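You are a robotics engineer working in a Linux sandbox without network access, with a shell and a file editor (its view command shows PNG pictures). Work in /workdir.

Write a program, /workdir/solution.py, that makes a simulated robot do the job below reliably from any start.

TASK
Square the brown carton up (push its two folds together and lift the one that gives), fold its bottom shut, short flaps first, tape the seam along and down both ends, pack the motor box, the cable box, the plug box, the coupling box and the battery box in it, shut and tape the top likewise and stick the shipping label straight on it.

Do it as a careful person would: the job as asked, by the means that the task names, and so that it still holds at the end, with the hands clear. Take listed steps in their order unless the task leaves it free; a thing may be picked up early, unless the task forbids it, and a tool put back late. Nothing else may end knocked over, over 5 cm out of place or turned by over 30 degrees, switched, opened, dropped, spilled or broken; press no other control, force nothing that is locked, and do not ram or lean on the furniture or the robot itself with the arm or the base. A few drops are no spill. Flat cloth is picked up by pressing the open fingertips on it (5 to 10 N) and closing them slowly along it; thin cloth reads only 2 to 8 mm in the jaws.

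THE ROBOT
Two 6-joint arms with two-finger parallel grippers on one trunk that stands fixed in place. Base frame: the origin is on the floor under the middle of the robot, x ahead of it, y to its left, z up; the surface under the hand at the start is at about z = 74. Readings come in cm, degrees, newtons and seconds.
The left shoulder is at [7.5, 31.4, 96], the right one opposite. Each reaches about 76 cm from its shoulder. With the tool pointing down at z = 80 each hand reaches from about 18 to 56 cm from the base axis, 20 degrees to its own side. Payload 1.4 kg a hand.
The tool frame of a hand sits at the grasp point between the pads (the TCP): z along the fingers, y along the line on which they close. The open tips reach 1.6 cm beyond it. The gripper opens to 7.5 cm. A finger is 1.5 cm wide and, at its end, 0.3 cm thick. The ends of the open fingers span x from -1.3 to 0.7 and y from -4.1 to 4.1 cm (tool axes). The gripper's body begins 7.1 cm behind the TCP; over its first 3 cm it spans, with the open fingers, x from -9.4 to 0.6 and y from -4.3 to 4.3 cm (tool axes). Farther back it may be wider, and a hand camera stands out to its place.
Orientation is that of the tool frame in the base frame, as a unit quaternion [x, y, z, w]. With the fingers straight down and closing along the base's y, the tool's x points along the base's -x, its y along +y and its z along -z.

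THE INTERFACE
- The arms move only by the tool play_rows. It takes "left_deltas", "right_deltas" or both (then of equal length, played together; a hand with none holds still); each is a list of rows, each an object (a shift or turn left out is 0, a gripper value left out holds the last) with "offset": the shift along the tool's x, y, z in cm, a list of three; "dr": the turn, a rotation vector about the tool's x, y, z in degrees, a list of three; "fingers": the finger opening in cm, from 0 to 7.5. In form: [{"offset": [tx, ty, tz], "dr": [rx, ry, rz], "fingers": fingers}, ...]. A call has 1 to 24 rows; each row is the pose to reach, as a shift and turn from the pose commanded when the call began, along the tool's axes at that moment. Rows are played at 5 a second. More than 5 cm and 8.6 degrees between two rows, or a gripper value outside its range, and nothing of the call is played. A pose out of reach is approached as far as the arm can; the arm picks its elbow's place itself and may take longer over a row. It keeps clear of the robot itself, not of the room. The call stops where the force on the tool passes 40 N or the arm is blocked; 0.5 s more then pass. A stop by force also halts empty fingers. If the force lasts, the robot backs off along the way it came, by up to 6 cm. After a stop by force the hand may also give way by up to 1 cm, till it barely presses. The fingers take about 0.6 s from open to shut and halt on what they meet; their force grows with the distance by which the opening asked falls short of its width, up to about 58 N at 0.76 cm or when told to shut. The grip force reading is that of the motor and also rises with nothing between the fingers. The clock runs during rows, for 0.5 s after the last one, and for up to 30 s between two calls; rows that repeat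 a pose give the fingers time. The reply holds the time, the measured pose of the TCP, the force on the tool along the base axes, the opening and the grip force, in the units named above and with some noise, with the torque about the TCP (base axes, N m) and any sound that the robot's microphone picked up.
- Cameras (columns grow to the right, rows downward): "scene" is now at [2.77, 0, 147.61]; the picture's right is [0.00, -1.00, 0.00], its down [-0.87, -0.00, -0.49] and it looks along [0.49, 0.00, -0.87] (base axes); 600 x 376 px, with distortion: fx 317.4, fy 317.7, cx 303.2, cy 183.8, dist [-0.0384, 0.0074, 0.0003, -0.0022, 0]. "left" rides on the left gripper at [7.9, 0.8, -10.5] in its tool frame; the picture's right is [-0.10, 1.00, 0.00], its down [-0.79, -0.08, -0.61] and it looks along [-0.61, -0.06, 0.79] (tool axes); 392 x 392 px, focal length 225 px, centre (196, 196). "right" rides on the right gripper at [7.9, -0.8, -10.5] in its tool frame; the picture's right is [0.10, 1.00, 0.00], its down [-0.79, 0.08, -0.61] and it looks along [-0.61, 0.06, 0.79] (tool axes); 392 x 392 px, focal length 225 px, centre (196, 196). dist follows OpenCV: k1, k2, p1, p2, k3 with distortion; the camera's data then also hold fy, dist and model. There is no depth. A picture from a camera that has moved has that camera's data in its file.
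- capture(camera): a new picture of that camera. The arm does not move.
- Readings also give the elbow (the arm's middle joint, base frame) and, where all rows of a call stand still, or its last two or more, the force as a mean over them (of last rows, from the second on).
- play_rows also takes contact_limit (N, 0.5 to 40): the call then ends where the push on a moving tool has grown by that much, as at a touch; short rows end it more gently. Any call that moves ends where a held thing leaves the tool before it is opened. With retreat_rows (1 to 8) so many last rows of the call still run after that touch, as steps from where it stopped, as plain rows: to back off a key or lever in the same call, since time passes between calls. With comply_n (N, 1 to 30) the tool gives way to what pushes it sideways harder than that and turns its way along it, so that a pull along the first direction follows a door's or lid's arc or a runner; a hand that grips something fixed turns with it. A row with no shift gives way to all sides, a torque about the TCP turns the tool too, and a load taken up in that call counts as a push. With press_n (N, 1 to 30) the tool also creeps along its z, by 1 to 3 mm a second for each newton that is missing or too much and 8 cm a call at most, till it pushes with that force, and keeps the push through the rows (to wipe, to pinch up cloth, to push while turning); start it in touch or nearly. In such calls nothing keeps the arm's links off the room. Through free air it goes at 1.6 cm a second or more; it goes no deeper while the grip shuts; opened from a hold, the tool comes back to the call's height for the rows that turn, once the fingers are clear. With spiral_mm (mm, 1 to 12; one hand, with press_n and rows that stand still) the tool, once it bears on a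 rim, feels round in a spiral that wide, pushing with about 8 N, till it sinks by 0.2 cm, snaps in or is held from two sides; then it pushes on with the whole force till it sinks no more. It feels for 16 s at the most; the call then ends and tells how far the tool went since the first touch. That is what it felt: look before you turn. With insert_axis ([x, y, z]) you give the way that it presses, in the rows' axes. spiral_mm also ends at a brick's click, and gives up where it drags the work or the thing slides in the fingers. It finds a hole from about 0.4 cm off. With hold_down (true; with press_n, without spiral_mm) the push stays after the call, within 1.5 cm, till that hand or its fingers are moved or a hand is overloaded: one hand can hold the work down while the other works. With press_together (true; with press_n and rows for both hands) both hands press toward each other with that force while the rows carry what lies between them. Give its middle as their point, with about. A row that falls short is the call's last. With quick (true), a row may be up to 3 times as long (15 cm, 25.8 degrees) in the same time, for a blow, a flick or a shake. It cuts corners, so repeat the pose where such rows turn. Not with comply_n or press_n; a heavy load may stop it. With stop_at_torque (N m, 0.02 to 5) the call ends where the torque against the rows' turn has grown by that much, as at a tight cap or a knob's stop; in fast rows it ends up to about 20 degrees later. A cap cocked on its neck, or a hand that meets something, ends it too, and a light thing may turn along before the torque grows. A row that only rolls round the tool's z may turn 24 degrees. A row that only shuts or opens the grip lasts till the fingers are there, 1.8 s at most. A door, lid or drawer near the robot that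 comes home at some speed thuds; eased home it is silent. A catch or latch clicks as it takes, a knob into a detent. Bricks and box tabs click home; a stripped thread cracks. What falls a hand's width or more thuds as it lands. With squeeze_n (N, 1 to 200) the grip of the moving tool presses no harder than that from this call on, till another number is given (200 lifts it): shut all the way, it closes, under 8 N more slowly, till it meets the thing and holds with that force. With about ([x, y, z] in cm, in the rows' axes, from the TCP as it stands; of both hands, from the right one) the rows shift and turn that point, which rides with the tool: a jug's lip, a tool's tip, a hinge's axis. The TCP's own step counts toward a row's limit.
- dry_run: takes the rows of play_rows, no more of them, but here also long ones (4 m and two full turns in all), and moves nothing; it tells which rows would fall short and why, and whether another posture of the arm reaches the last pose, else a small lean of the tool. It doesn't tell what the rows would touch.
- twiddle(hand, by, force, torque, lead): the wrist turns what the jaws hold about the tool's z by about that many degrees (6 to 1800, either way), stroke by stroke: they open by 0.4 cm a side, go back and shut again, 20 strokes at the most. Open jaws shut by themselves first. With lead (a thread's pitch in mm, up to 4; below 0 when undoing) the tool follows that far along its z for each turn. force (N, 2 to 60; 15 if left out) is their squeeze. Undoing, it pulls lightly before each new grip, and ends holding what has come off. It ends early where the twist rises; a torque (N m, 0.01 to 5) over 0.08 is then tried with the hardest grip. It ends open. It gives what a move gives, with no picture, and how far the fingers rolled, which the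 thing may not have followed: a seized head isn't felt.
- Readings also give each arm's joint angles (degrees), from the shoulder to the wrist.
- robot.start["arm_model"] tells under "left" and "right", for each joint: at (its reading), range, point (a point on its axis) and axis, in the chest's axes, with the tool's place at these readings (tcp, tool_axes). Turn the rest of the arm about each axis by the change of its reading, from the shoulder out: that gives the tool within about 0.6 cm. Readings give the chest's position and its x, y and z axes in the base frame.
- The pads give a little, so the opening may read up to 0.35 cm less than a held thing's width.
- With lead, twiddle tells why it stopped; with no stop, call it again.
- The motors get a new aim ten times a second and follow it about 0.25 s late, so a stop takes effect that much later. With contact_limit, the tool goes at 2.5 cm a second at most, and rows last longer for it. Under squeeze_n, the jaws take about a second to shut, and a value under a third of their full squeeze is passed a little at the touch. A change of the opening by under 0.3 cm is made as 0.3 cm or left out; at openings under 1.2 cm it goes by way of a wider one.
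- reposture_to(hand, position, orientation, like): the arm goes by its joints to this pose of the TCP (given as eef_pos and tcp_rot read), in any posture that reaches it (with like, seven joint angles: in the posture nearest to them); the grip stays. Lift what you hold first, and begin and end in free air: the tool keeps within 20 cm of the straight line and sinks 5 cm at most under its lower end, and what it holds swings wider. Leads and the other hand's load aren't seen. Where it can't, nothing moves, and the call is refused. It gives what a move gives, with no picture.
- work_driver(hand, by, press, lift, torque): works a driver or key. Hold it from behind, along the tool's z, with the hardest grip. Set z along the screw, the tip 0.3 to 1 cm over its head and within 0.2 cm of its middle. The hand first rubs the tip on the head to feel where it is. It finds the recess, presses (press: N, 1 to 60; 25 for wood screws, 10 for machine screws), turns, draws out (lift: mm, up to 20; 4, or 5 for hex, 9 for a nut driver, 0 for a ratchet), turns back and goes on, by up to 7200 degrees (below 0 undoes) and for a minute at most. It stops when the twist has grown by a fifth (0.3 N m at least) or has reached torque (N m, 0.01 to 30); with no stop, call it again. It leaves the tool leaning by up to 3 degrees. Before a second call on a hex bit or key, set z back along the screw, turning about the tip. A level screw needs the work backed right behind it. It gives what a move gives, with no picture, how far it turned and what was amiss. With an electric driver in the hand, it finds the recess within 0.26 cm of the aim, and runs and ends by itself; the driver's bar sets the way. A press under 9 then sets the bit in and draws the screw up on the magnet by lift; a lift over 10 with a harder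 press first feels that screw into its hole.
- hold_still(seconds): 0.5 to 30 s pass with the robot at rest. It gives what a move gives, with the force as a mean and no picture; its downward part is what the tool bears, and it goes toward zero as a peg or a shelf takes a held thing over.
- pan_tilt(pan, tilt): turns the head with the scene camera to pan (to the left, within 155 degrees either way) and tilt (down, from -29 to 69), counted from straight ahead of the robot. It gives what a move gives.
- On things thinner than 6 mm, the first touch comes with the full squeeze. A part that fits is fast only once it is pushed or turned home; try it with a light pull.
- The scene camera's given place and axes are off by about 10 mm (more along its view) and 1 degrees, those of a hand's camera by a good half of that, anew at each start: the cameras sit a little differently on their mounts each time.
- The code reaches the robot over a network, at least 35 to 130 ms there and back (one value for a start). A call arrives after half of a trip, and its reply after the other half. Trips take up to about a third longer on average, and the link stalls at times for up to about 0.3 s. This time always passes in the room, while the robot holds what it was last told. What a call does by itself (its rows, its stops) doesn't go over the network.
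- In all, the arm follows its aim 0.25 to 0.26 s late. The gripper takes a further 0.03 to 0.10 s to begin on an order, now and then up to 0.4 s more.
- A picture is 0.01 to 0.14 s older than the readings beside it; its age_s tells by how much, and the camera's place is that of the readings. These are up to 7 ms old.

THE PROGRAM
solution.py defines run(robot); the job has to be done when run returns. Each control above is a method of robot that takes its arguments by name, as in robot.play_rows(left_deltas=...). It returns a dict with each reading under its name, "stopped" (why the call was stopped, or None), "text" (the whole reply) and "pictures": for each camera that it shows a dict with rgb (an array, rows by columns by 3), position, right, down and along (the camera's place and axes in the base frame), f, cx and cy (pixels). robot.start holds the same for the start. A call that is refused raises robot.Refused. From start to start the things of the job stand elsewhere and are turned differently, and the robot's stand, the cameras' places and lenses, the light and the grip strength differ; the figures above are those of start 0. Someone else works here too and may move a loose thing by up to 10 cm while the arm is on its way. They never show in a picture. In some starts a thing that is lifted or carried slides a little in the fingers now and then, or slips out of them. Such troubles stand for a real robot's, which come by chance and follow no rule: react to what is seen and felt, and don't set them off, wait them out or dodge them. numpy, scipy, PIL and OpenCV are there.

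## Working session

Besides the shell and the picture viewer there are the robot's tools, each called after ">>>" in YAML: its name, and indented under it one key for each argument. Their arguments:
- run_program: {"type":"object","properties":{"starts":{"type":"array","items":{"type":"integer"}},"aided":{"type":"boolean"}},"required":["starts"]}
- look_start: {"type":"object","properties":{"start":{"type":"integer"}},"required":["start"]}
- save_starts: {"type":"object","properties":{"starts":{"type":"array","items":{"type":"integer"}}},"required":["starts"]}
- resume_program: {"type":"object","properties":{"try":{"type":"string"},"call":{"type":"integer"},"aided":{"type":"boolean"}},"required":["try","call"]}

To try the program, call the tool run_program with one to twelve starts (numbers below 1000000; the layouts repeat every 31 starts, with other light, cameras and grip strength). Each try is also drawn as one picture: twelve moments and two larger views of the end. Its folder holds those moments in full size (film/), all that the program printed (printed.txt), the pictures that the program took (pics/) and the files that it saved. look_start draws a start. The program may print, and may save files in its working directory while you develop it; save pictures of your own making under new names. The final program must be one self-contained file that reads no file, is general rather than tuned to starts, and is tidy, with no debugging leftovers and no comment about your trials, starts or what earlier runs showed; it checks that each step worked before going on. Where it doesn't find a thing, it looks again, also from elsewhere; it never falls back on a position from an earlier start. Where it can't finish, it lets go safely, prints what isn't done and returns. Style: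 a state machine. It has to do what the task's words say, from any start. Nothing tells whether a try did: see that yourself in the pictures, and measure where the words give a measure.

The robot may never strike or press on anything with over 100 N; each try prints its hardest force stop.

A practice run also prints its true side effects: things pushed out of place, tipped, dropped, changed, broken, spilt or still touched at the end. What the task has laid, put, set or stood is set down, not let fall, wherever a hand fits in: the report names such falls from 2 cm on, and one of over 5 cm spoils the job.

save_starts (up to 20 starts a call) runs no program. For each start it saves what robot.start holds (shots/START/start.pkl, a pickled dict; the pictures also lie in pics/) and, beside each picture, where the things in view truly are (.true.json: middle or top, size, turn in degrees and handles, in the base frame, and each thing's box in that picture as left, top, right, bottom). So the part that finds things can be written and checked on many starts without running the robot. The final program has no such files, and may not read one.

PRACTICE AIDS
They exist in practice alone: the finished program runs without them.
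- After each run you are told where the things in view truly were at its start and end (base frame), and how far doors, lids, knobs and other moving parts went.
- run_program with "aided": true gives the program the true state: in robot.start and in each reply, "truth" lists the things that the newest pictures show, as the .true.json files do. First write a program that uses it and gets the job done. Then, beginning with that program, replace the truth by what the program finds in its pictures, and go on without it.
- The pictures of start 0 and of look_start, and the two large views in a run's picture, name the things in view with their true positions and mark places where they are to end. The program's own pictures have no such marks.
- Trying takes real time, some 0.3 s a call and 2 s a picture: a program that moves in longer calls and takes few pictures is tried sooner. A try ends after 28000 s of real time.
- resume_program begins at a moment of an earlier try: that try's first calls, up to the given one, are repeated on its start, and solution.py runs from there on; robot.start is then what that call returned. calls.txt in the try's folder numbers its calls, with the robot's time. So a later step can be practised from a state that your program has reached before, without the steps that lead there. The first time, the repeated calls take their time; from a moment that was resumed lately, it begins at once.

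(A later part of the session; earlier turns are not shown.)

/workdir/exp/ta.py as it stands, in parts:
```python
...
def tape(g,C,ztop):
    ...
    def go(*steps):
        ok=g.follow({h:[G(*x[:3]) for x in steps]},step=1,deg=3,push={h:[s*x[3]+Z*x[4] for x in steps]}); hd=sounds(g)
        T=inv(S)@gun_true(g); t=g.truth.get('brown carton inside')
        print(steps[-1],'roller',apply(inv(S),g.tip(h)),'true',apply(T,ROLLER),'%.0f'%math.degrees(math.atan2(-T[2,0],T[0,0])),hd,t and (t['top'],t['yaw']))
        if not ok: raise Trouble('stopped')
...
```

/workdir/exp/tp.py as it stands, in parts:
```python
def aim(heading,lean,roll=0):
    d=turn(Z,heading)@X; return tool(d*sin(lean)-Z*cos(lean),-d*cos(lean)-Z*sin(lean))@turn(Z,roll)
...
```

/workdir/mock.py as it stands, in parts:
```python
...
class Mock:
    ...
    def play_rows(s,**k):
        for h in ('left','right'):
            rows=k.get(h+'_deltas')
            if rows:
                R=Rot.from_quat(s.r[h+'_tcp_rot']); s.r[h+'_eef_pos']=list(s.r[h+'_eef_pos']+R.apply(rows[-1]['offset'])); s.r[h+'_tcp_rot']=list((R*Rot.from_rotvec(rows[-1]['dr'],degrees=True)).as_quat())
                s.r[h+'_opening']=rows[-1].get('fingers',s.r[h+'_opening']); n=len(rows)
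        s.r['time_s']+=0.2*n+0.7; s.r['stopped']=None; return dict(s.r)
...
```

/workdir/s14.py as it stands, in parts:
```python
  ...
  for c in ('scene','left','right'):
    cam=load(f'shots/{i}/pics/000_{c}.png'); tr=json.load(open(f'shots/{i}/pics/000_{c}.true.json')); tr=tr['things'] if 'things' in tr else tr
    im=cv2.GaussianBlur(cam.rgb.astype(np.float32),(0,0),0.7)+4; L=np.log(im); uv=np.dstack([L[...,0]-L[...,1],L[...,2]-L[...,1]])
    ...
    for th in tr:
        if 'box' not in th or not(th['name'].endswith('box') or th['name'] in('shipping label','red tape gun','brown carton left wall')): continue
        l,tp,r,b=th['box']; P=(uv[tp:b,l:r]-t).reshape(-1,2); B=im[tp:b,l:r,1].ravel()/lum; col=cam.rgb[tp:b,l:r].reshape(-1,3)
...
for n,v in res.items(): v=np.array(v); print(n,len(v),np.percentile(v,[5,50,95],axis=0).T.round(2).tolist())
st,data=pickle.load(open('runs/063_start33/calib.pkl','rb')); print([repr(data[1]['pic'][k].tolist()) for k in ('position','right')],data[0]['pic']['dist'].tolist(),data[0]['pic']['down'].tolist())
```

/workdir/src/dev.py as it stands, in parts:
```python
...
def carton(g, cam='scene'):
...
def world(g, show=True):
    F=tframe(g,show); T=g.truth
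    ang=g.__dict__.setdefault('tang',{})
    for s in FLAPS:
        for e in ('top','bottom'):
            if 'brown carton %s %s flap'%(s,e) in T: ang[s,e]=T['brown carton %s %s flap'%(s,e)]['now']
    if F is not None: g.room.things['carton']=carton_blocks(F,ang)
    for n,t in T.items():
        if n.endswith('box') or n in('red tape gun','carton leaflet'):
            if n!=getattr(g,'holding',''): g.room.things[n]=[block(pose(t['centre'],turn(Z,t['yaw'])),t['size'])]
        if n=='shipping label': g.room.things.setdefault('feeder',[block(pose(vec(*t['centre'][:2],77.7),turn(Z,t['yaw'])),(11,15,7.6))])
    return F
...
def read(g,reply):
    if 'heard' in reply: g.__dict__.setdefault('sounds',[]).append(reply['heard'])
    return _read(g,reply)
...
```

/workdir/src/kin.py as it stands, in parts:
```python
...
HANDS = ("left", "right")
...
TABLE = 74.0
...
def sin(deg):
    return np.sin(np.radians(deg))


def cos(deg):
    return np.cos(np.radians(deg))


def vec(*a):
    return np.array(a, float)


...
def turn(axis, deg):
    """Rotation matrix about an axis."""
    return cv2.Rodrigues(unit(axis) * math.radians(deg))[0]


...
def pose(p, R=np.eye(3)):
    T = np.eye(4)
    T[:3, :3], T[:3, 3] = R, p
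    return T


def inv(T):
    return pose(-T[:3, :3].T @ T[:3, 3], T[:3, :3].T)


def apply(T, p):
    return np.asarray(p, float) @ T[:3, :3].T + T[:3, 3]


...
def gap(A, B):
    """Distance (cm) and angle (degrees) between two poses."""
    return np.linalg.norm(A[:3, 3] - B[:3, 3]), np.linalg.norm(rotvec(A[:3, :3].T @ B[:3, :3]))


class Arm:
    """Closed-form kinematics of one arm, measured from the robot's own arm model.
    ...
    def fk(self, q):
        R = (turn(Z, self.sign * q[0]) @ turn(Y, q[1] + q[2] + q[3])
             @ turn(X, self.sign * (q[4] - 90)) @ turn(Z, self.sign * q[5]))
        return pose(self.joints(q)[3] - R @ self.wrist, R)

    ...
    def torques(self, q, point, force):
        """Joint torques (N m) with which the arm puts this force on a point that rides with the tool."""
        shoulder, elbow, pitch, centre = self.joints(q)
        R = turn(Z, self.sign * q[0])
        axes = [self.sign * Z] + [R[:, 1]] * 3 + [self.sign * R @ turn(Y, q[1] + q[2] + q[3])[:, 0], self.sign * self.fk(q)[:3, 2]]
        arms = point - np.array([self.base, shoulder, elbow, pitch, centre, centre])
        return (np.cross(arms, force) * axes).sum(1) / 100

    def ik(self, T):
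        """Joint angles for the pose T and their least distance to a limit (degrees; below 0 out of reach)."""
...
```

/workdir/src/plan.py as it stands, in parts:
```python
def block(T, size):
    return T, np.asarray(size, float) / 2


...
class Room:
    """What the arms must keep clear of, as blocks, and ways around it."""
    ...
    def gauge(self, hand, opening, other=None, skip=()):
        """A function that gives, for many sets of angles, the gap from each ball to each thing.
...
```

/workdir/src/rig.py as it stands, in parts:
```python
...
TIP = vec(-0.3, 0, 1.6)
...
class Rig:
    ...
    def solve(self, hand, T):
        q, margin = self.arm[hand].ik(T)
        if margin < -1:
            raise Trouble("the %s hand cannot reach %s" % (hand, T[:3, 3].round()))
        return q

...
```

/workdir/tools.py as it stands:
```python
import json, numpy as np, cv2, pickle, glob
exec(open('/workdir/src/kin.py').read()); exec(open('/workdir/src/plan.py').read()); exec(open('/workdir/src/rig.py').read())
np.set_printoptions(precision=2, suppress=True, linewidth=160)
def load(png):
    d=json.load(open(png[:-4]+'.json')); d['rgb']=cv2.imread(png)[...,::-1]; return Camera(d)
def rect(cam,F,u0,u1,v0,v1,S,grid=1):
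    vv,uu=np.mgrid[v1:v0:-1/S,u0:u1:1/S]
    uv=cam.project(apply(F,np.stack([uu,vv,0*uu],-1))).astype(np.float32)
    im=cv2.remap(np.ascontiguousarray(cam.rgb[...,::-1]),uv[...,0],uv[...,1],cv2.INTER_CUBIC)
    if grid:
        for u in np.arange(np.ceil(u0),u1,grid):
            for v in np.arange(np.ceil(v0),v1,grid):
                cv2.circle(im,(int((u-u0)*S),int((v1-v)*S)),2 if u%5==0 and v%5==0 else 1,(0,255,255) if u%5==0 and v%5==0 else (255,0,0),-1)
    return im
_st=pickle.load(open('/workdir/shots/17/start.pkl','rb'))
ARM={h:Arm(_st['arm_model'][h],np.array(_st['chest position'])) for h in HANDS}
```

View /workdir/view/a.png

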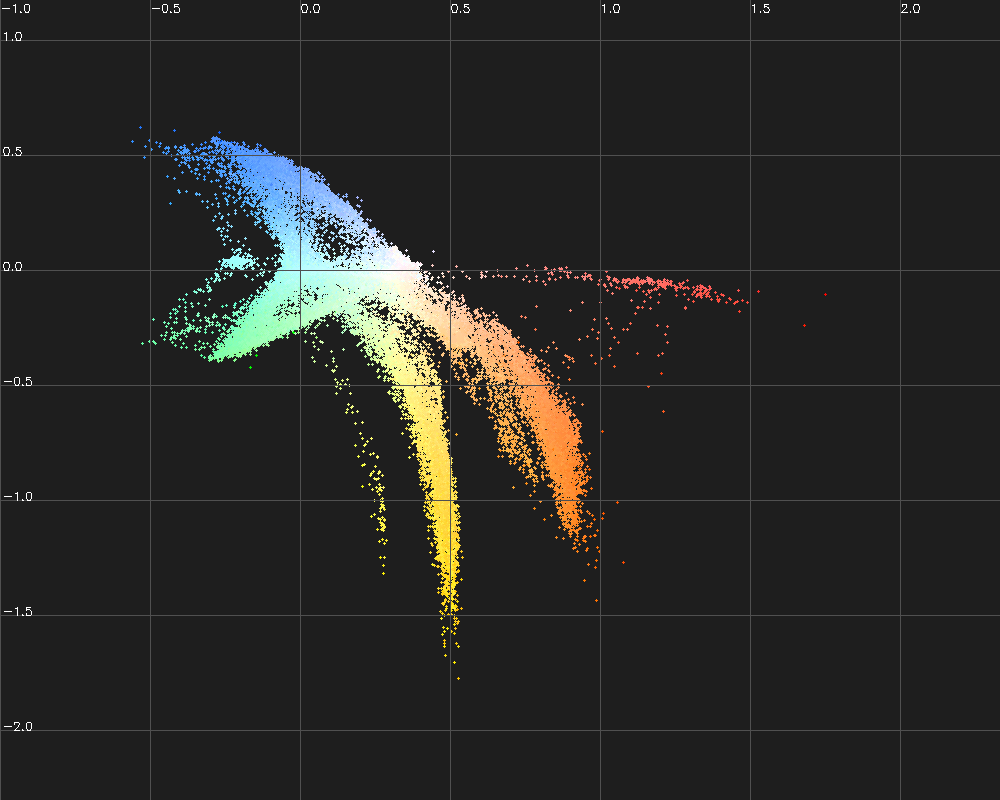

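```bash
cd /workdir; mkdir -p new; cat > new/see.py <<'E'


CORNERS = np.array([(x, y, z) for x in (-1, 1) for y in (-1, 1) for z in (-1, 1)], float)
COLOURS = {  # log red/green and log blue/green, less those of the table
    "table": [(0, 0)], "grey": [(0.34, 0)], "brown": [(0.52, -0.3)], "tape": [(0.7, -0.62)],
    "orange": [(0.9, -0.75), (0.9, -1.1)], "yellow": [(0.42, -0.8), (0.5, -1.3)],
    "green": [(-0.2, -0.32), (0.02, -0.24)], "blue": [(-0.2, 0.5), (0.05, 0.33)], "red": [(1.15, -0.08)]}


def corners(blocks):
    """The eight corners of each block."""
    T = np.array([T for T, _ in blocks])
    return np.einsum("bij,bkj->bki", T[:, :3, :3], CORNERS * np.array([half for _, half in blocks])[:, None]) + T[:, None, :3, 3]


def sample(image, px):
    px = np.asarray(px, np.float32)
    return cv2.remap(image, px.reshape(len(px), -1, 2), None, cv2.INTER_LINEAR).reshape(px.shape[:-1] + image.shape[2:])


class Picture:
    """A picture without its lens's distortion, its pixels sorted by colour, and the camera's pose T."""

    def __init__(self, pic):
        u, _, vt = np.linalg.svd(np.column_stack([pic["right"], pic["down"], pic["along"]]))
        self.T = pose(pic["position"], u @ vt)
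        self.f = vec(pic["f"], pic.get("fy", pic["f"]))
        self.c = vec(pic["cx"], pic["cy"]) - 0.5
        K = np.array([[self.f[0], 0, self.c[0]], [0, self.f[1], self.c[1]], [0, 0, 1]])
        self.rgb = cv2.undistort(np.ascontiguousarray(pic["rgb"]), K, np.array(pic.get("dist", np.zeros(5)), float))
        smooth = cv2.GaussianBlur(self.rgb.astype(np.float32), (0, 0), 0.6) + 4
        tint = np.log(smooth[..., ::2] / smooth[..., 1:2])
        teal = (tint[..., 0] < -0.18) & (np.abs(tint[..., 1]) < 0.2) & (smooth[..., 1] > 40)
        self.tint = tint - (np.median(tint[teal], 0) if teal.sum() > 500 else np.float32((-0.34, -0.04)))
        self.light = smooth[..., 1] / (np.median(smooth[..., 1][teal]) if teal.sum() > 500 else 130)
        names = [name for name, tints in COLOURS.items() for _ in tints]
        nearest = np.argmin([((self.tint - np.float32(t)) ** 2).sum(-1) for tints in COLOURS.values() for t in tints], 0)
        self.colour = {name: np.isin(nearest, [i for i, n in enumerate(names) if n == name]) & (self.light > 0.15) for name in COLOURS}
        self.colour["white"] = self.colour["grey"] & (self.light > 0.85)
        self.colour["dark"] = self.colour["grey"] & (self.light < 0.7) | (self.light <= 0.15)

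    def mask(self, colours):
        return np.any([self.colour[name] for name in colours], 0)

    def project(self, p, T=None):
        """Pixels of points; NaN for those that are not before the camera."""
        q = apply(inv(self.T if T is None else T), p)
        return q[..., :2] / np.where(q[..., 2:] > 1, q[..., 2:], np.nan) * self.f + self.c

    def on_level(self, px, z):
        xy = (np.asarray(px, float) - self.c) / self.f
        d = np.concatenate([xy, np.ones(xy.shape[:-1] + (1,))], -1) @ self.T[:3, :3].T
        return self.T[:3, 3] + d * ((z - self.T[2, 3]) / d[..., 2:])

    def outline(self, px, spacing):
        """Points on the outline of projected blocks: the two corners that each lies between, how far along, and its normal."""
        ends, lines = [], []
        for b in np.flatnonzero(np.isfinite(px).all((1, 2))):
            hull = 8 * b + cv2.convexHull(px[b].astype(np.float32), returnPoints=False).ravel()
            ends.append(np.column_stack([hull, np.roll(hull, -1)]))
        if not ends:
            return np.zeros((0, 2), int), np.zeros(0), np.zeros((0, 2))
        starts = np.cumsum([0] + [len(e) for e in ends[:-1]])
        ends, px = np.vstack(ends), px.reshape(-1, 2)
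        a, d = px[ends[:, 0]], px[ends[:, 1]] - px[ends[:, 0]]
        length = np.linalg.norm(d, axis=1)
        normal = d[:, ::-1] * (1, -1) / (length[:, None] + 1e-9)
        count = np.minimum(length / spacing + 0.4, 200).astype(int)
        i = np.repeat(np.arange(len(ends)), count)
        t = (np.arange(len(i)) - (np.cumsum(count) - count)[i] + 0.5) / count[i]
        at = a[i] + d[i] * t[:, None]
        outside = np.maximum.reduceat((at + 0.3 * normal[i]) @ normal.T - (a * normal).sum(1), starts, 1).min(1) > 0
        keep = outside & (at > 3).all(1) & (at < vec(*self.rgb.shape[1::-1]) - 4).all(1)
        return ends[i[keep]], t[keep], normal[i[keep]]

    def edges(self, px, colours, reach, spacing=3.0):
        """Look across the outline, up to reach pixels either way, for where these colours end.

        Gives the outline's points for which such an edge is seen, and how far along its normal each edge lies."""
        ends, t, normal = self.outline(px, spacing)
        if not len(t):
            return ends, t, normal, t
        px = px.reshape(-1, 2)
        at = px[ends[:, 0]] * (1 - t[:, None]) + px[ends[:, 1]] * t[:, None]
        steps = np.arange(-reach - 3, reach + 3.1, 0.5)
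        line = at[:, None] + normal[:, None] * steps[:, None]
        own, table = (sample(self.mask(c).astype(np.float32), line) for c in (colours, ["table"]))
        total = np.cumsum(own - table, 1)
        best = 6 + np.argmax((total - 0.002 * np.abs(steps))[:, 6:-6], 1)
        rows, near = np.arange(len(t))[:, None], best[:, None] + np.arange(-5, 7)
        seen = (own[rows, near[:, :5]].mean(1) > 0.6) & (table[rows, near[:, -3:]].mean(1) > 0.5)
        tint = sample(self.tint, line[rows, near])
        inner, outer = tint[:, :2].mean(1, keepdims=True), tint[:, -2:].mean(1, keepdims=True)
        share = ((tint - outer) * (inner - outer)).sum(-1) / (((inner - outer) ** 2).sum(-1) + 1e-6)
        shift = steps[near[:, 0]] - 0.25 + 0.5 * share.clip(0, 1).sum(1)
        return ends[seen], t[seen], normal[seen], ((at * normal).sum(1) + shift)[seen]


def misfit(px, edges):
    """By how many pixels the projected blocks' outline misses each edge."""
    ends, t, normal, level = edges
    px = px.reshape(-1, 2)
    return np.nan_to_num(((px[ends[:, 0]] * (1 - t[:, None]) + px[ends[:, 1]] * t[:, None]) * normal).sum(1) - level)


def fit(draw, sights, guess, spread, reaches, begin=None, noise=1.0):
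    """The values for which outlines lie best on the edges seen, and the misfits in each sight.

    draw(values) gives projected blocks for each sight, which is a picture and the colours to look for in it.
    The values keep to the guess within about their spread where the pictures don't tell."""
    guess, spread = vec(*guess), vec(*spread)
    x = guess.copy() if begin is None else vec(*begin)
    for reach in reaches:
        edges = [pic.edges(px, colours, reach) for px, (pic, colours) in zip(draw(x), sights)]

        def errors(x):
            return np.concatenate([misfit(px, e) for px, e in zip(draw(x), edges)])
        r = errors(x)
        J = np.column_stack([(errors(x + d) - r) * 1e3 for d in np.diag(spread) * 1e-3])
        step = np.zeros(len(x))
        for scale in (0.5, 0.3, 0.2):
            w = 1 / (1 + ((r + J @ step) / max(scale * reach, 0.5)) ** 2) / (noise * max(1, reach / 3)) ** 2
            step = -np.linalg.solve(J.T * w @ J + np.eye(len(x)), J.T * w @ r + (x - guess) / spread)
        x = x + step * spread
    return x, [misfit(px, e) for px, e in zip(draw(x), edges)]


def nudge(x):
    """A small shift (cm) and turn (rotation vector, degrees) as a pose."""
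    return pose(x[:3], cv2.Rodrigues(np.radians(x[3:6]))[0])


def flat(x, y, yaw, z=TABLE):
    return pose((x, y, z), turn(Z, yaw))
E
cat > new/model.py <<'E'


WALLS = ("front", "left", "back", "right")


def carton_blocks(F, corner=90.0, top=(0, 0, 0, 0), bottom=(0, 0, 0, 0)):
    """Walls and flaps of the carton. F lies at its middle, with x along the long walls and z toward its top.

    corner is the angle between the front and the left wall; top and bottom hold the flaps' angles, 90 being shut."""
    d, n = vec(-cos(corner), sin(corner), 0), vec(sin(corner), cos(corner), 0)
    walls = ((-8.5 * d - 0.2 * Y, -Y, 24.0, 5.05), (12 * X + 0.17 * n, n, 17.0, 4.65), (8.5 * d + 0.2 * Y, Y, 24.0, 5.05), (-12 * X - 0.17 * n, -n, 17.0, 4.65))
    blocks = []
    for (middle, out, width, half), angles in zip(walls, zip(top, bottom)):
        along = vec(-out[1], out[0], 0)
        blocks.append(block(F @ pose(middle, np.column_stack([out, along, Z])), (0.38, width, 2 * half)))
        for end, angle in zip((Z, -Z), angles):
            c, s = math.cos(math.radians(angle)), math.sin(math.radians(angle))
            run = end * c - out * s
            blocks.append(block(F @ pose(middle + end * half + 4.25 * run, np.column_stack([out * c + end * s, along, run])), (0.38, width - 0.6, 8.5)))
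    return blocks


def lying(x, y, yaw, corner):
    """The frame of a carton that lies on its front wall, whose middle is at x, y; its top points along yaw."""
    return flat(x, y, yaw) @ pose((0, -8.5 * cos(corner), 0.39 + 8.5 * sin(corner)), np.column_stack([Y, Z, X]))
E
cat > nt.py <<'E'
import json, pickle, glob, time
exec(open('/workdir/src/kin.py').read()); exec(open('/workdir/src/plan.py').read()); exec(open('/workdir/new/see.py').read()); exec(open('/workdir/new/model.py').read())
np.set_printoptions(precision=2, suppress=True, linewidth=170)
def loadp(png):
    d=json.load(open(png[:-4]+'.json')); d['rgb']=cv2.imread(png)[...,::-1]; return Picture(d)
def overlay(pic,px,colours=None,S=3,crop=None,im=None):
    im=cv2.resize(pic.rgb[...,::-1],None,fx=S,fy=S,interpolation=cv2.INTER_CUBIC) if im is None else im
    ends,t,n=pic.outline(px,2); P=px.reshape(-1,2); at=P[ends[:,0]]*(1-t[:,None])+P[ends[:,1]]*t[:,None]
    for p in at: cv2.circle(im,tuple(int(round(v)) for v in (p+0.5)*S-0.5),1,(255,0,255),-1)
    return im
_st=pickle.load(open('/workdir/shots/17/start.pkl','rb'))
ARM={h:Arm(_st['arm_model'][h],np.array(_st['chest position'])) for h in HANDS}
E
cat > s15.py <<'E'
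from nt import *
import sys
for run,(x,y,yaw) in (('063_start48',(39.0,8.5,0)),('063_start33',(39.1,-0.8,-4))):
    st,data=pickle.load(open(f'runs/{run}/calib.pkl','rb'))
    V=corners(carton_blocks(lying(x,y,yaw,2),2)); out=[]; ims=[]
    for d in data:
        t0=time.time(); pic=Picture(d['pic'])
        xs,r=fit(lambda v:[pic.project(V,pic.T@nudge(v))],[(pic,['brown'])],np.zeros(6),(1.5,1.5,1.5,3,3,3),(40,30,20,10,5,3,2,2))
        r=r[0]; print(d['name'][0],xs,len(r),'%.2f %.2f'%(np.median(np.abs(r)),np.median(r)),'%.2f'%(time.time()-t0)) if d['name']=='scene' or run[-2:]=='48' else 0
        out.append((d['name'],xs,len(r),pic.T)); ims.append(overlay(pic,pic.project(V,pic.T@nudge(xs)),S=2))
    pickle.dump(out,open(f'runs/{run}/poses.pkl','wb'))
cv2.imwrite('view/a.png',np.vstack([np.hstack([ims[0][200:700,400:1184],ims[3][:500]]),np.hstack([ims[20][:500],ims[25][:500]])]))
E
python3 s15.py
```

```text
s [ 0.04 -1.4   0.79 -0.43  0.14 -0.58] 147 0.10 -0.02 0.12
l [ 0.17  0.11  1.24  0.11 -1.31  1.46] 148 0.11 0.01 0.07
l [-0.03 -0.11  1.27 -0.28 -0.87  1.19] 168 0.20 0.02 0.08
l [-0.45  0.11  1.1   0.53 -0.5   0.79] 153 0.13 -0.01 0.07
l [-0.27  0.64  1.33  0.4  -0.46  0.81] 173 0.13 0.00 0.08
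s [-0.15 -1.16  0.77 -0.27  0.27 -0.63] 79 0.10 -0.02 0.11
l [-0.51  0.69  1.38  1.56 -1.11  1.13] 216 0.16 -0.05 0.09
l [-0.52  0.39  1.15  0.78 -0.98  0.84] 220 0.29 -0.03 0.10
l [-0.65  0.01  0.97  0.48 -1.    1.74] 170 0.16 -0.00 0.10
l [-0.22 -0.09  0.89  0.09 -1.43  1.88] 119 0.12 0.01 0.10
l [-0.21 -0.07  0.89  0.1  -1.44  1.89] 119 0.10 0.01 0.10
s [-0.07 -1.32  0.75 -0.38  0.21 -0.58] 151 0.09 -0.02 0.14
l [-0.54  0.03  1.64 -0.67 -1.06  0.93] 169 0.13 -0.03 0.10
l [-0.27  0.04  1.3  -0.43 -1.51  0.22] 181 0.11 -0.02 0.11
l [-0.91  0.4   1.12 -0.13 -0.59  0.37] 219 0.17 -0.02 0.11
l [-0.5  -0.2   1.14 -0.71 -0.73  0.67] 229 0.16 -0.00 0.10
l [-0.11  0.12  1.06 -0.19 -1.71  0.72] 166 0.11 0.00 0.10
s [ 0.02 -1.37  0.78 -0.41  0.15 -0.56] 137 0.10 -0.02 0.13
r [-1.03 -0.17  0.04 -0.5   3.71 -3.58] 210 0.16 0.02 0.10
r [-1.73 -0.21  0.23 -0.2   4.66 -4.44] 229 0.21 -0.00 0.11
r [-1.33 -0.05 -0.15  0.67  4.17 -3.96] 250 0.20 -0.06 0.11
r [-1.16 -0.2  -0.31  0.49  4.2  -4.05] 219 0.14 0.01 0.10
s [-0.01 -1.33  0.75 -0.39  0.18 -0.57] 149 0.10 -0.02 0.13
r [-1.21 -0.16 -0.47  0.32  4.11 -4.11] 186 0.14 -0.01 0.10
r [-0.82 -0.32 -0.48  0.3   3.64 -3.16] 114 0.09 -0.02 0.10
r [-0.75  0.04  0.66 -0.41  1.69 -4.05] 147 0.10 -0.01 0.10
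r [-1.27  0.14  0.22 -0.63  1.97 -4.43] 153 0.11 -0.01 0.11
r [-0.37 -0.28  0.37 -0.04  1.15 -5.47] 152 0.09 -0.02 0.10
s [ 0.04 -1.44  0.74 -0.46  0.15 -0.56] 147 0.09 -0.04 0.14
r [-0.2   0.17  0.76  0.72  1.58 -5.69] 120 0.08 -0.01 0.11
r [-1.18  0.43  0.54  0.11  1.69 -4.21] 143 0.14 -0.00 0.11
r [-0.8  -0.42  0.52 -0.76  2.88 -4.65] 137 0.10 -0.02 0.12
r [-1.07 -0.16  0.02  0.82  4.07 -3.39] 171 0.11 0.01 0.11
r [ 0.08 -0.23  0.31 -0.12  2.82 -3.23] 160 0.09 -0.02 0.10
s [-0.07 -0.33  0.57  0.38  0.21 -0.58] 70 0.08 -0.01 0.14
s [-0.9  -1.37  1.97 -0.62  0.5   1.19] 178 0.12 -0.03 0.13
s [-0.04 -0.3   0.09  0.54 -0.49  1.29] 63 0.13 -0.02 0.12
s [-0.8  -1.41  1.95 -0.64  0.43  1.2 ] 169 0.12 -0.02 0.12
s [-0.69 -1.16  1.81 -0.44  0.33  1.23] 104 0.11 -0.05 0.12
s [-1.04 -1.29  1.98 -0.57  0.58  1.12] 176 0.12 -0.01 0.13
s [ 0.1   0.07  1.25  0.57 -0.3   1.21] 58 0.10 -0.02 0.12
s [-0.86 -1.4   1.97 -0.64  0.47  1.18] 178 0.12 -0.02 0.14
```

View /workdir/view/a.png

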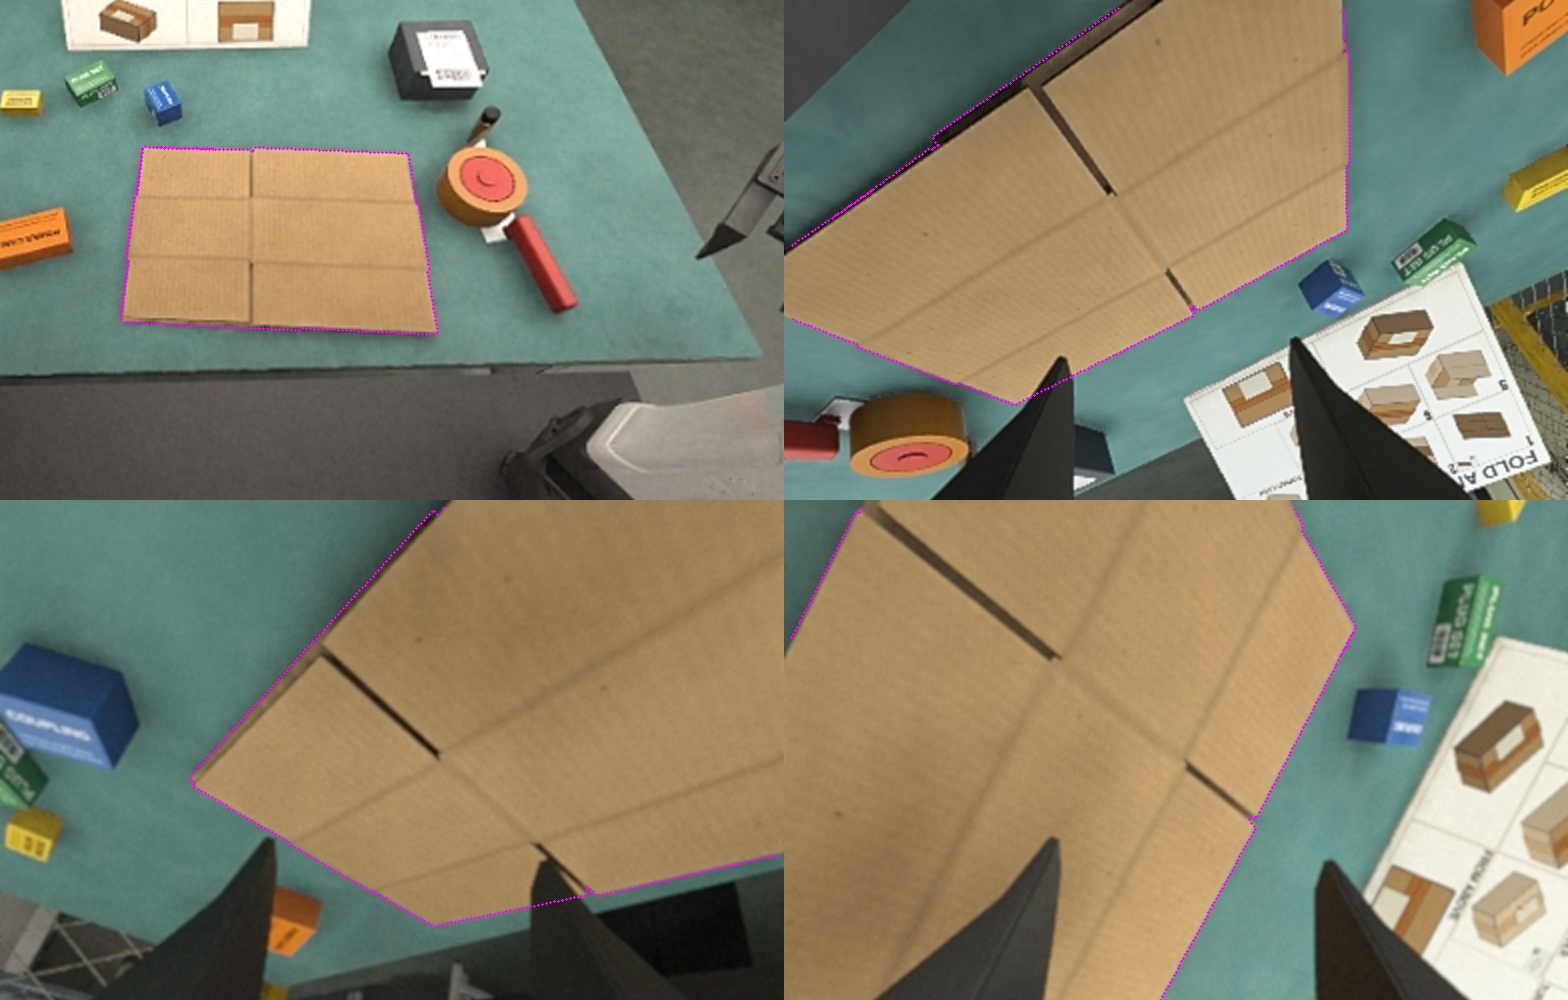

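```bash
cd /workdir; cat > s16.py <<'E'
from nt import *
from scipy.optimize import least_squares
D=[]
for k,(run,c) in enumerate((('063_start48',(39.0,8.5,0)),('063_start33',(39.1,-0.8,-4)))):
    st,data=pickle.load(open(f'runs/{run}/calib.pkl','rb')); out=pickle.load(open(f'runs/{run}/poses.pkl','rb'))
    arm={h:Arm(st['arm_model'][h],np.array(st['chest position'])) for h in HANDS}
    V=corners(carton_blocks(lying(*c,2),2))
    for d,(h,xs,n,T) in zip(data,out):
        if h=='scene': continue
        pic=Picture(d['pic']); rd=d['read']; Tt=pose(rd[h+'_eef_pos'],Rot.from_quat(rd[h+'_tcp_rot']).as_matrix()); q=arm[h].ik(Tt)[0]
        e=pic.edges(pic.project(V,T@nudge(xs)),['brown'],2); r=misfit(pic.project(V,T@nudge(xs)),e); e=tuple(a[np.abs(r)<0.8] for a in e)
        tau=arm[h].torques(q,apply(Tt,vec(-3,0,-11)),-10*Z)
        D.append(dict(k=k,h=h,pic=pic,q=q,arm=arm[h],mount=inv(arm[h].fk(q))@T,e=e,c=c,tau=tau,slack=d['slack'][h],free=T@nudge(xs)))
def cam(d,off,mnt,flex,sg,bl):
    return d['arm'].fk(d['q']+off+flex*d['tau']+sg*np.tanh(d['tau']/0.05)+bl*d['slack'])@d['mount']@nudge(mnt)
def solve(use,per=False):
    def un(x): 
        A=x[:48].reshape(2,2,2,6); return A,x[48:54].reshape(2,3),x[54:].reshape(2,2,3,6)
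    def poses(x):
        A,C,G=un(x)
        return [cam(d,*A[d['k'],HANDS.index(d['h'])],*(G[d['k'],HANDS.index(d['h'])] if per else G[0,0])*np.array(use)[:,None]) for d in D]
    def res(x):
        A,C,G=un(x); V=[corners(carton_blocks(lying(*(vec(*c)+C[k]),2),2)) for k,c in enumerate(((39.0,8.5,0),(39.1,-0.8,-4)))]
        r=[misfit(d['pic'].project(V[d['k']],T),d['e']) for d,T in zip(D,poses(x))]
        return np.concatenate([a*0.3 for a in r]+[(A[:,:,0]/3).ravel(),(A[:,:,1]/0.6).ravel(),(C/(0.05,0.05,0.3)).ravel(),G.ravel()/2])
    s=least_squares(res,np.zeros(54+72),method='lm'); A,C,G=un(s.x)
    n=sum(len(d['e'][1]) for d in D); print(use,per,'rms px %.2f'%(np.sqrt((s.fun[:n]**2).mean())/0.3),'carton',C.ravel())
    E=np.array([(*(apply(T,vec(0,-2,14))-apply(d['free'],vec(0,-2,14))),gap(T,d['free'])[1]) for d,T in zip(D,poses(s.x))]); print('   tip err rms',np.sqrt((E**2).mean(0)))
    if use==(0,0,0) or use==(1,1,1): print(A.reshape(4,12))
    if any(use): print((G.reshape(4,18) if per else G[0,0]))
solve((0,0,0)); solve((1,0,0)); solve((1,1,0)); solve((1,1,1)); solve((1,1,1),True)
E
time python3 s16.py
```

```text
(0, 0, 0) False rms px 0.94 carton [-0.03  0.    0.08  0.57  0.05  0.14]
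   tip err rms [0.64 0.19 0.23 0.86]
[[ 0.14  0.3   0.34 -0.82  0.48 -0.87 -0.48  0.37  0.99  0.17 -0.58 -0.27]
 [ 0.18  0.95 -0.33 -1.16 -0.87 -4.47 -0.    0.11 -0.46  0.23 -0.   -0.22]
 [ 0.56  0.39 -0.24 -2.41  1.34  0.7   0.17 -0.04 -1.06 -0.11 -0.28 -0.23]
 [ 0.35 -0.11  0.71 -3.23 -0.73 -4.15 -0.45 -0.18  1.46  0.05  0.11 -0.05]]
(1, 0, 0) False rms px 0.83 carton [-0.14 -0.01  0.05  0.41  0.    0.07]
   tip err rms [0.49 0.19 0.23 0.79]
[[ 0.    0.26 -0.01  0.52  0.77  0.56]
 [ 0.    0.    0.    0.    0.    0.  ]
 [ 0.    0.    0.    0.    0.    0.  ]]
(1, 1, 0) False rms px 0.80 carton [-0.15 -0.01  0.07  0.41  0.04  0.1 ]
   tip err rms [0.49 0.19 0.23 0.81]
[[ 0.    0.25  0.03  0.23  0.5   0.09]
 [ 0.   -0.61  0.26  0.13  0.05  0.05]
 [ 0.    0.    0.    0.    0.    0.  ]]
(1, 1, 1) False rms px 0.70 carton [-0.13  0.08  0.14  0.43  0.01  0.12]
   tip err rms [0.48 0.21 0.2  0.76]
[[ 0.12  0.16 -0.35 -0.37  0.46 -0.83 -0.57  0.15  0.96  0.15 -0.47 -0.21]
 [ 0.32 -0.18  0.19 -1.57 -0.86 -4.51 -0.13 -0.02 -0.25  0.3   0.09 -0.11]
 [ 0.69 -0.95  0.7  -3.13  1.32  0.85  0.04 -0.04 -0.91  0.08 -0.16 -0.08]
 [ 0.35 -0.64  0.55 -3.06 -0.74 -3.93 -0.38 -0.23  1.46  0.09  0.05 -0.16]]
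[[ 0.    0.27 -0.04  0.28  0.42 -0.97]
 [ 0.   -0.72  0.48  0.13  0.06  0.16]
 [-0.15 -0.06 -0.02 -0.02 -0.05 -0.03]]
(1, 1, 1) True rms px 0.59 carton [-0.    0.02  0.16  0.29  0.01  0.09]
   tip err rms [0.42 0.22 0.18 0.76]
[[ 0.08  0.06  0.7  -0.72  0.47 -0.93 -0.57  0.14  0.98  0.09 -0.51 -0.21]
 [ 0.11 -0.43  0.25 -1.45 -0.93 -4.71 -0.11 -0.1  -0.19  0.21  0.04 -0.17]
 [ 0.82 -1.36  1.29 -3.7   1.37  1.   -0.04  0.05 -0.96  0.13 -0.09 -0.07]
 [ 0.44 -1.13  1.31 -3.12 -0.79 -3.91 -0.29 -0.08  1.39  0.3  -0.02 -0.18]]
[[ 0.    0.08 -0.33  0.45 -0.   -0.08  0.    0.03  0.31  0.07 -0.02  0.27 -0.16  0.05 -0.   -0.13  0.    0.07]
 [ 0.    0.18  0.05 -0.02  0.31 -0.57  0.   -0.19  0.11  0.17  0.1   0.19 -0.16 -0.05 -0.02 -0.08 -0.1  -0.02]
 [ 0.    0.29 -0.09  0.02 -0.2  -0.5   0.   -0.6   0.57  0.42  0.23 -0.06 -0.24 -0.05  0.04  0.1  -0.08 -0.04]
 [ 0.    0.38 -0.36  0.95  1.05  0.2   0.   -0.5   0.58 -0.02 -0.07 -0.   -0.   -0.11 -0.05  0.02  0.03 -0.08]]
real	0m40.429s
user	0m40.490s
sys	0m0.768s
```

```bash
cd /workdir
cat s7.py | head -20; cat > s17.py <<'E'
from nt import *
def truth(i):
    T={}
    for c in ('scene','left','right'):
        tr=json.load(open(f'shots/{i}/pics/000_{c}.true.json')); tr=tr['things'] if 'things' in tr else tr
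        for t in tr: T[t['name']]=t
    return T
S=3.0; tiles=[]; L={}
for i in range(20):
    T=truth(i); pic=loadp(f'shots/{i}/pics/000_scene.png')
    t=T['brown carton inside']; yaw=t['yaw']+90; yaw=(yaw+90)%180-90; c=vec(*t['top'][:2])+4.5*vec(cos(yaw),sin(yaw))
    V=corners(carton_blocks(lying(*c,yaw,2),2))
    xs,r=fit(lambda v:[pic.project(V,pic.T@nudge(v))],[(pic,['brown'])],np.zeros(6),(1,1,1,1,1,1),(20,10,5,3,2,2)); pic.T=pic.T@nudge(xs)
    xx,yy=np.mgrid[100:5:-1/S,80:-80:-1/S]; px=pic.project(np.stack([xx,yy,0*xx+74],-1)).astype(np.float32)
    im=cv2.remap(pic.rgb[...,::-1].copy(),px[...,0],px[...,1],cv2.INTER_LINEAR)
    P=lambda p:(int((80-p[1])*S),int((100-p[0])*S))
    def poly(B,col): cv2.polylines(im,[cv2.convexHull(np.array([P(p) for p in B.reshape(-1,3)]))],True,col,1)
    poly(V,(255,0,255)); L[i]=dict(carton=(*c,yaw))
    for n,t in T.items():
        if n.endswith('box') or n in('red tape gun','shipping label','carton leaflet'): poly(corners([block(flat(*t['centre'][:2],t['yaw']),t['size'])]),(0,255,255)); L[i][n]=(*t['centre'][:2],t['yaw'])
    cv2.circle(im,P((43,0)),int(22*S),(255,255,255),1)
    for r in (48,65): cv2.circle(im,P((6,30)),int(r*S),(0,0,255),1)
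    cv2.putText(im,str(i),(4,20),0,0.7,(255,255,255),2); tiles.append(im)
pickle.dump(L,open('layouts.pkl','wb'))
cv2.imwrite('view/a.png',np.vstack([np.hstack(tiles[k:k+4]) for k in range(0,20,4)]))
E
python3 s17.py
```

```text
exec(open('tools.py').read()); exec(open('src/dev.py').read())
def truth(i):
    out={}
    for f in glob.glob(f'shots/{i}/pics/*.true.json'):
        d=json.load(open(f)); d=d if isinstance(d,list) else d.get('things',d)
        for t in d: out[t['name']]=t
    return out
if __name__=='__main__':
  for i in range(20):
    T=truth(i); s='%2d '%i
    c=T.get('brown carton',{'centre':[0,0],'yaw':90}); s+='C(%.0f,%.0f,%.0f) '%(*c['centre'][:2],(c['yaw']+180)%180-90)
    for n in ('motor','cable','plug','coupling','battery'):
        t=T.get(n+' box')
        if not t: s+=n[:3]+' ?; '; continue
        best=None
        for ax in (0,1):
            if t['size'][1-ax]>6.1: continue
            d=turn(Z,t['yaw'])[:,ax]
            for h in HANDS:
              for lean in range(-70,71,10):
```

View /workdir/view/a.png

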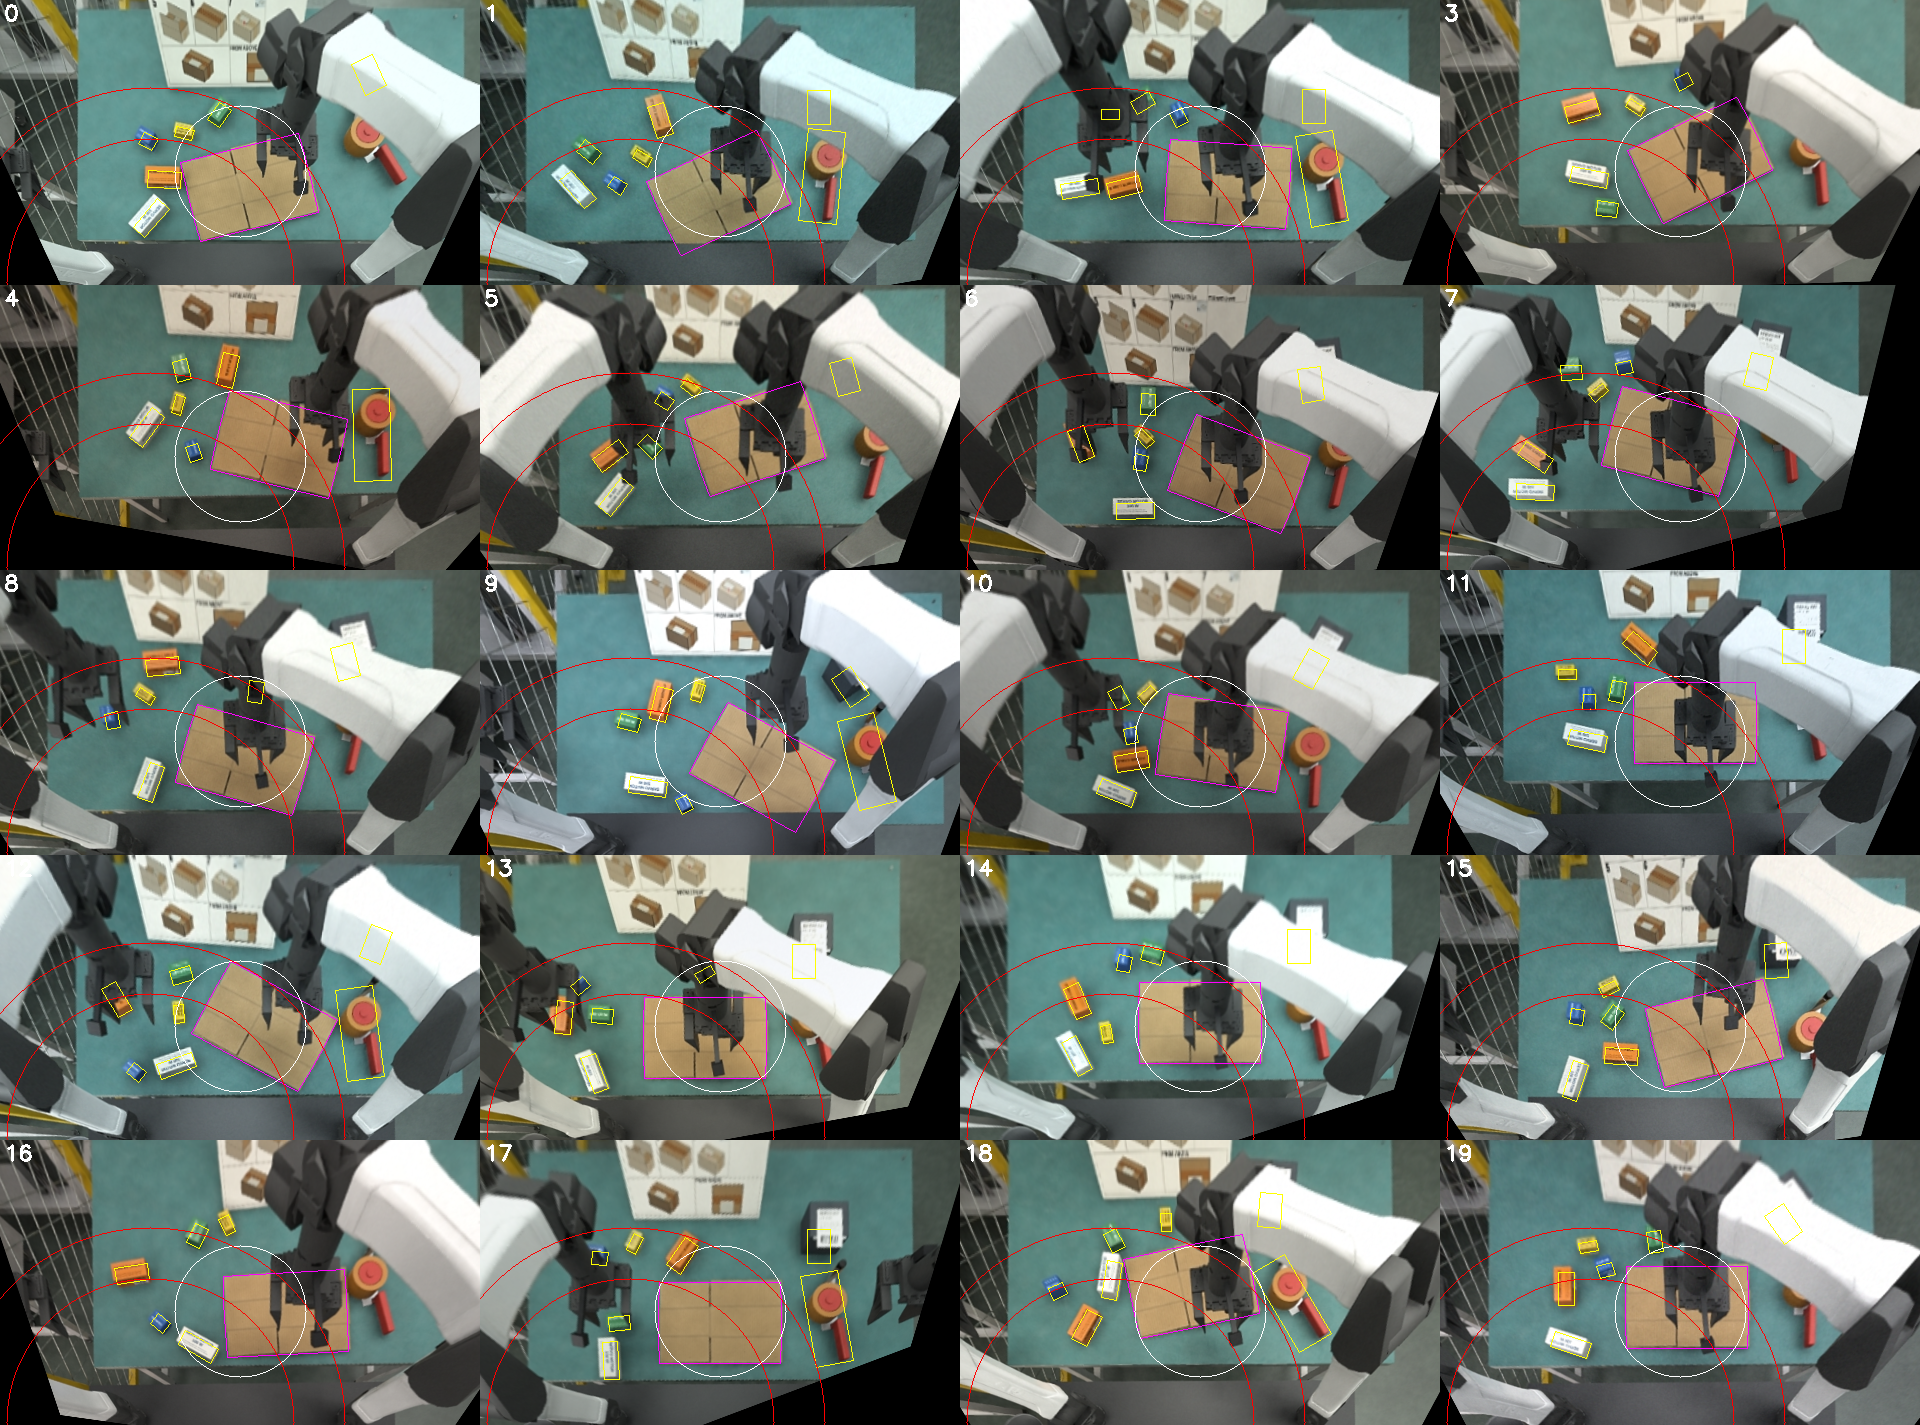

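```bash
cd /workdir; cat > s18.py <<'E'
from nt import *
exec(open('exp/tp.py').read()); TIP=vec(-0.3,0,1.6)
def tip(p,R): return pose(np.asarray(p,float)-R@TIP,R)
L=pickle.load(open('layouts.pkl','rb')); room=Room(ARM); arm=ARM['left']
print(arm.upper,arm.fore,arm.neck,arm.offset,arm.base,arm.lo,arm.hi,arm.bend)
g=room.gauge('left',0,skip=('trunk',))
for roll in (0,30,60,90,110):
    s='roll %d: '%roll
    for lean in (30,40,45,50,55,60,65,70,75,80):
        rs=[r for r in np.arange(50,85,0.5) if arm.ik(tip((6+r,30,76.5),aim(0,lean,roll)))[1]>-6]
        q=arm.ik(tip((6+rs[-1],30,76.5),aim(0,lean,roll)))[0]; s+='%d:%.1f/%.1f  '%(lean,rs[-1],g(q).min())
    print(s)
for i,l in L.items():
    far=[(n[:3],round(math.hypot(p[0]-6,p[1]-30)),round(math.hypot(p[0]-6,p[1]+30)),round((p[2]-math.degrees(math.atan2(p[1]-30,p[0]-6))+90)%180-90)) for n,p in l.items() if n.endswith('box') and math.hypot(p[0]-6,p[1]-30)>57]
    print(i,np.round(l['carton']),far,'gun',l.get('red tape gun'),'label',l.get('shipping label'),'leaf',l.get('carton leaflet'))
E
python3 s18.py
```

```text
26.40359445227108 25.217186599618923 7.3976139342 1.9957204213015414 [ 6.01 30.   96.02] [-148.  -88.    2.  -88.    2. -118.] [173. 118. 175.  88. 178. 118.] -13.75932537685648
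roll 0: 30:62.5/2.4  40:66.5/2.3  45:68.5/2.3  50:70.5/1.6  55:72.0/0.3  60:73.5/-1.1  65:74.5/-2.4  70:75.5/-3.7  75:76.0/-5.0  80:76.5/-6.2  
roll 30: 30:63.0/2.4  40:67.0/2.3  45:69.0/2.3  50:70.5/2.2  55:72.0/1.2  60:73.5/-0.1  65:74.5/-1.4  70:75.5/-2.7  75:76.0/-3.9  80:76.5/-5.1  
roll 60: 30:64.0/2.3  40:68.0/2.3  45:70.0/2.2  50:71.5/2.2  55:73.0/2.2  60:74.0/2.1  65:75.0/1.4  70:76.0/0.2  75:76.5/-0.9  80:76.5/-2.1  
roll 90: 30:66.0/2.3  40:69.5/2.3  45:71.5/2.2  50:72.5/2.2  55:74.0/2.2  60:75.0/2.1  65:75.5/2.1  70:76.0/1.6  75:76.5/0.6  80:76.0/-0.3  
roll 110: 30:67.0/2.3  40:70.5/2.3  45:72.0/2.2  50:73.5/2.2  55:74.5/2.2  60:75.5/1.5  65:76.0/0.5  70:76.5/-0.5  75:76.5/-1.5  80:76.0/-2.5  
0 [35.  5. 14.] [('plu', 60, 67, -13)] gun None label (74.9, -43.0, -65.0) leaf None
1 [32.  8. 25.] [] gun (41.1, -34.1, -6.0) label (64.1, -33.0, -90.0) leaf None
2 [39. -1. -4.] [('plu', 61, 77, -48), ('cou', 59, 66, 49)] gun (40.4, -40.6, 10.0) label (64.5, -38.0, -90.0) leaf None
3 [43.  1. 26.] [('cou', 74, 73, -38), ('bat', 60, 73, 71)] gun None label None leaf None
4 [ 49.  -5. -14.] [('cab', 71, 74, 8), ('plu', 66, 82, 23)] gun (50.0, -44.0, 1.0) label None leaf None
5 [46. -4. 18.] [('bat', 63, 72, 69)] gun None label (69.2, -41.6, -75.0) leaf None
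6 [ 40.  -5. -21.] [] gun None label (66.8, -37.1, -82.0) leaf None
7 [ 50.  11. -15.] [('plu', 65, 93, 87), ('cou', 67, 82, -68), ('bat', 58, 81, -47)] gun None label (71.2, -26.2, -102.0) leaf None
8 [ 39.   7. -16.] [('cab', 62, 83, -80), ('plu', 64, 59, 26)] gun None label (69.3, -35.2, -76.0) leaf None
9 [ 38.  -6. -29.] [('bat', 58, 65, 6)] gun (36.1, -48.9, 14.0) label (61.0, -43.6, -56.0) leaf None
10 [44.  1. -9.] [] gun None label (67.0, -37.1, -120.0) leaf None
11 [49.  4.  0.] [('cab', 70, 81, 63), ('bat', 60, 90, 84)] gun None label (74.5, -38.0, -90.0) leaf None
12 [ 47.  -1. -29.] [] gun (40.5, -40.0, 8.0) label (70.2, -45.3, -110.0) leaf None
13 [39. 14.  0.] [('bat', 60, 65, -34)] gun None label (64.5, -28.0, -90.0) leaf None
14 [44.  8.  0.] [('plu', 62, 76, 86), ('cou', 58, 80, -6)] gun None label (69.5, -33.0, -90.0) leaf None
15 [38. -3. 14.] [] gun None label (64.8, -32.1, -87.0) leaf None
16 [42. -7.  3.] [('plu', 64, 76, -11), ('bat', 70, 74, 45)] gun None label None leaf None
17 [39.  8.  0.] [('cab', 58, 70, -16), ('bat', 59, 83, -25)] gun (40.4, -35.6, 10.0) label (64.5, -33.0, -90.0) leaf None
18 [49. 11. 12.] [('plu', 60, 84, 28), ('bat', 69, 78, 19)] gun (45.5, -30.7, 31.0) label (76.5, -23.4, -94.0) leaf None
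19 [44.  6.  0.] [('plu', 64, 71, 28), ('bat', 58, 84, -82)] gun None label (72.1, -34.6, -55.0) leaf None
```

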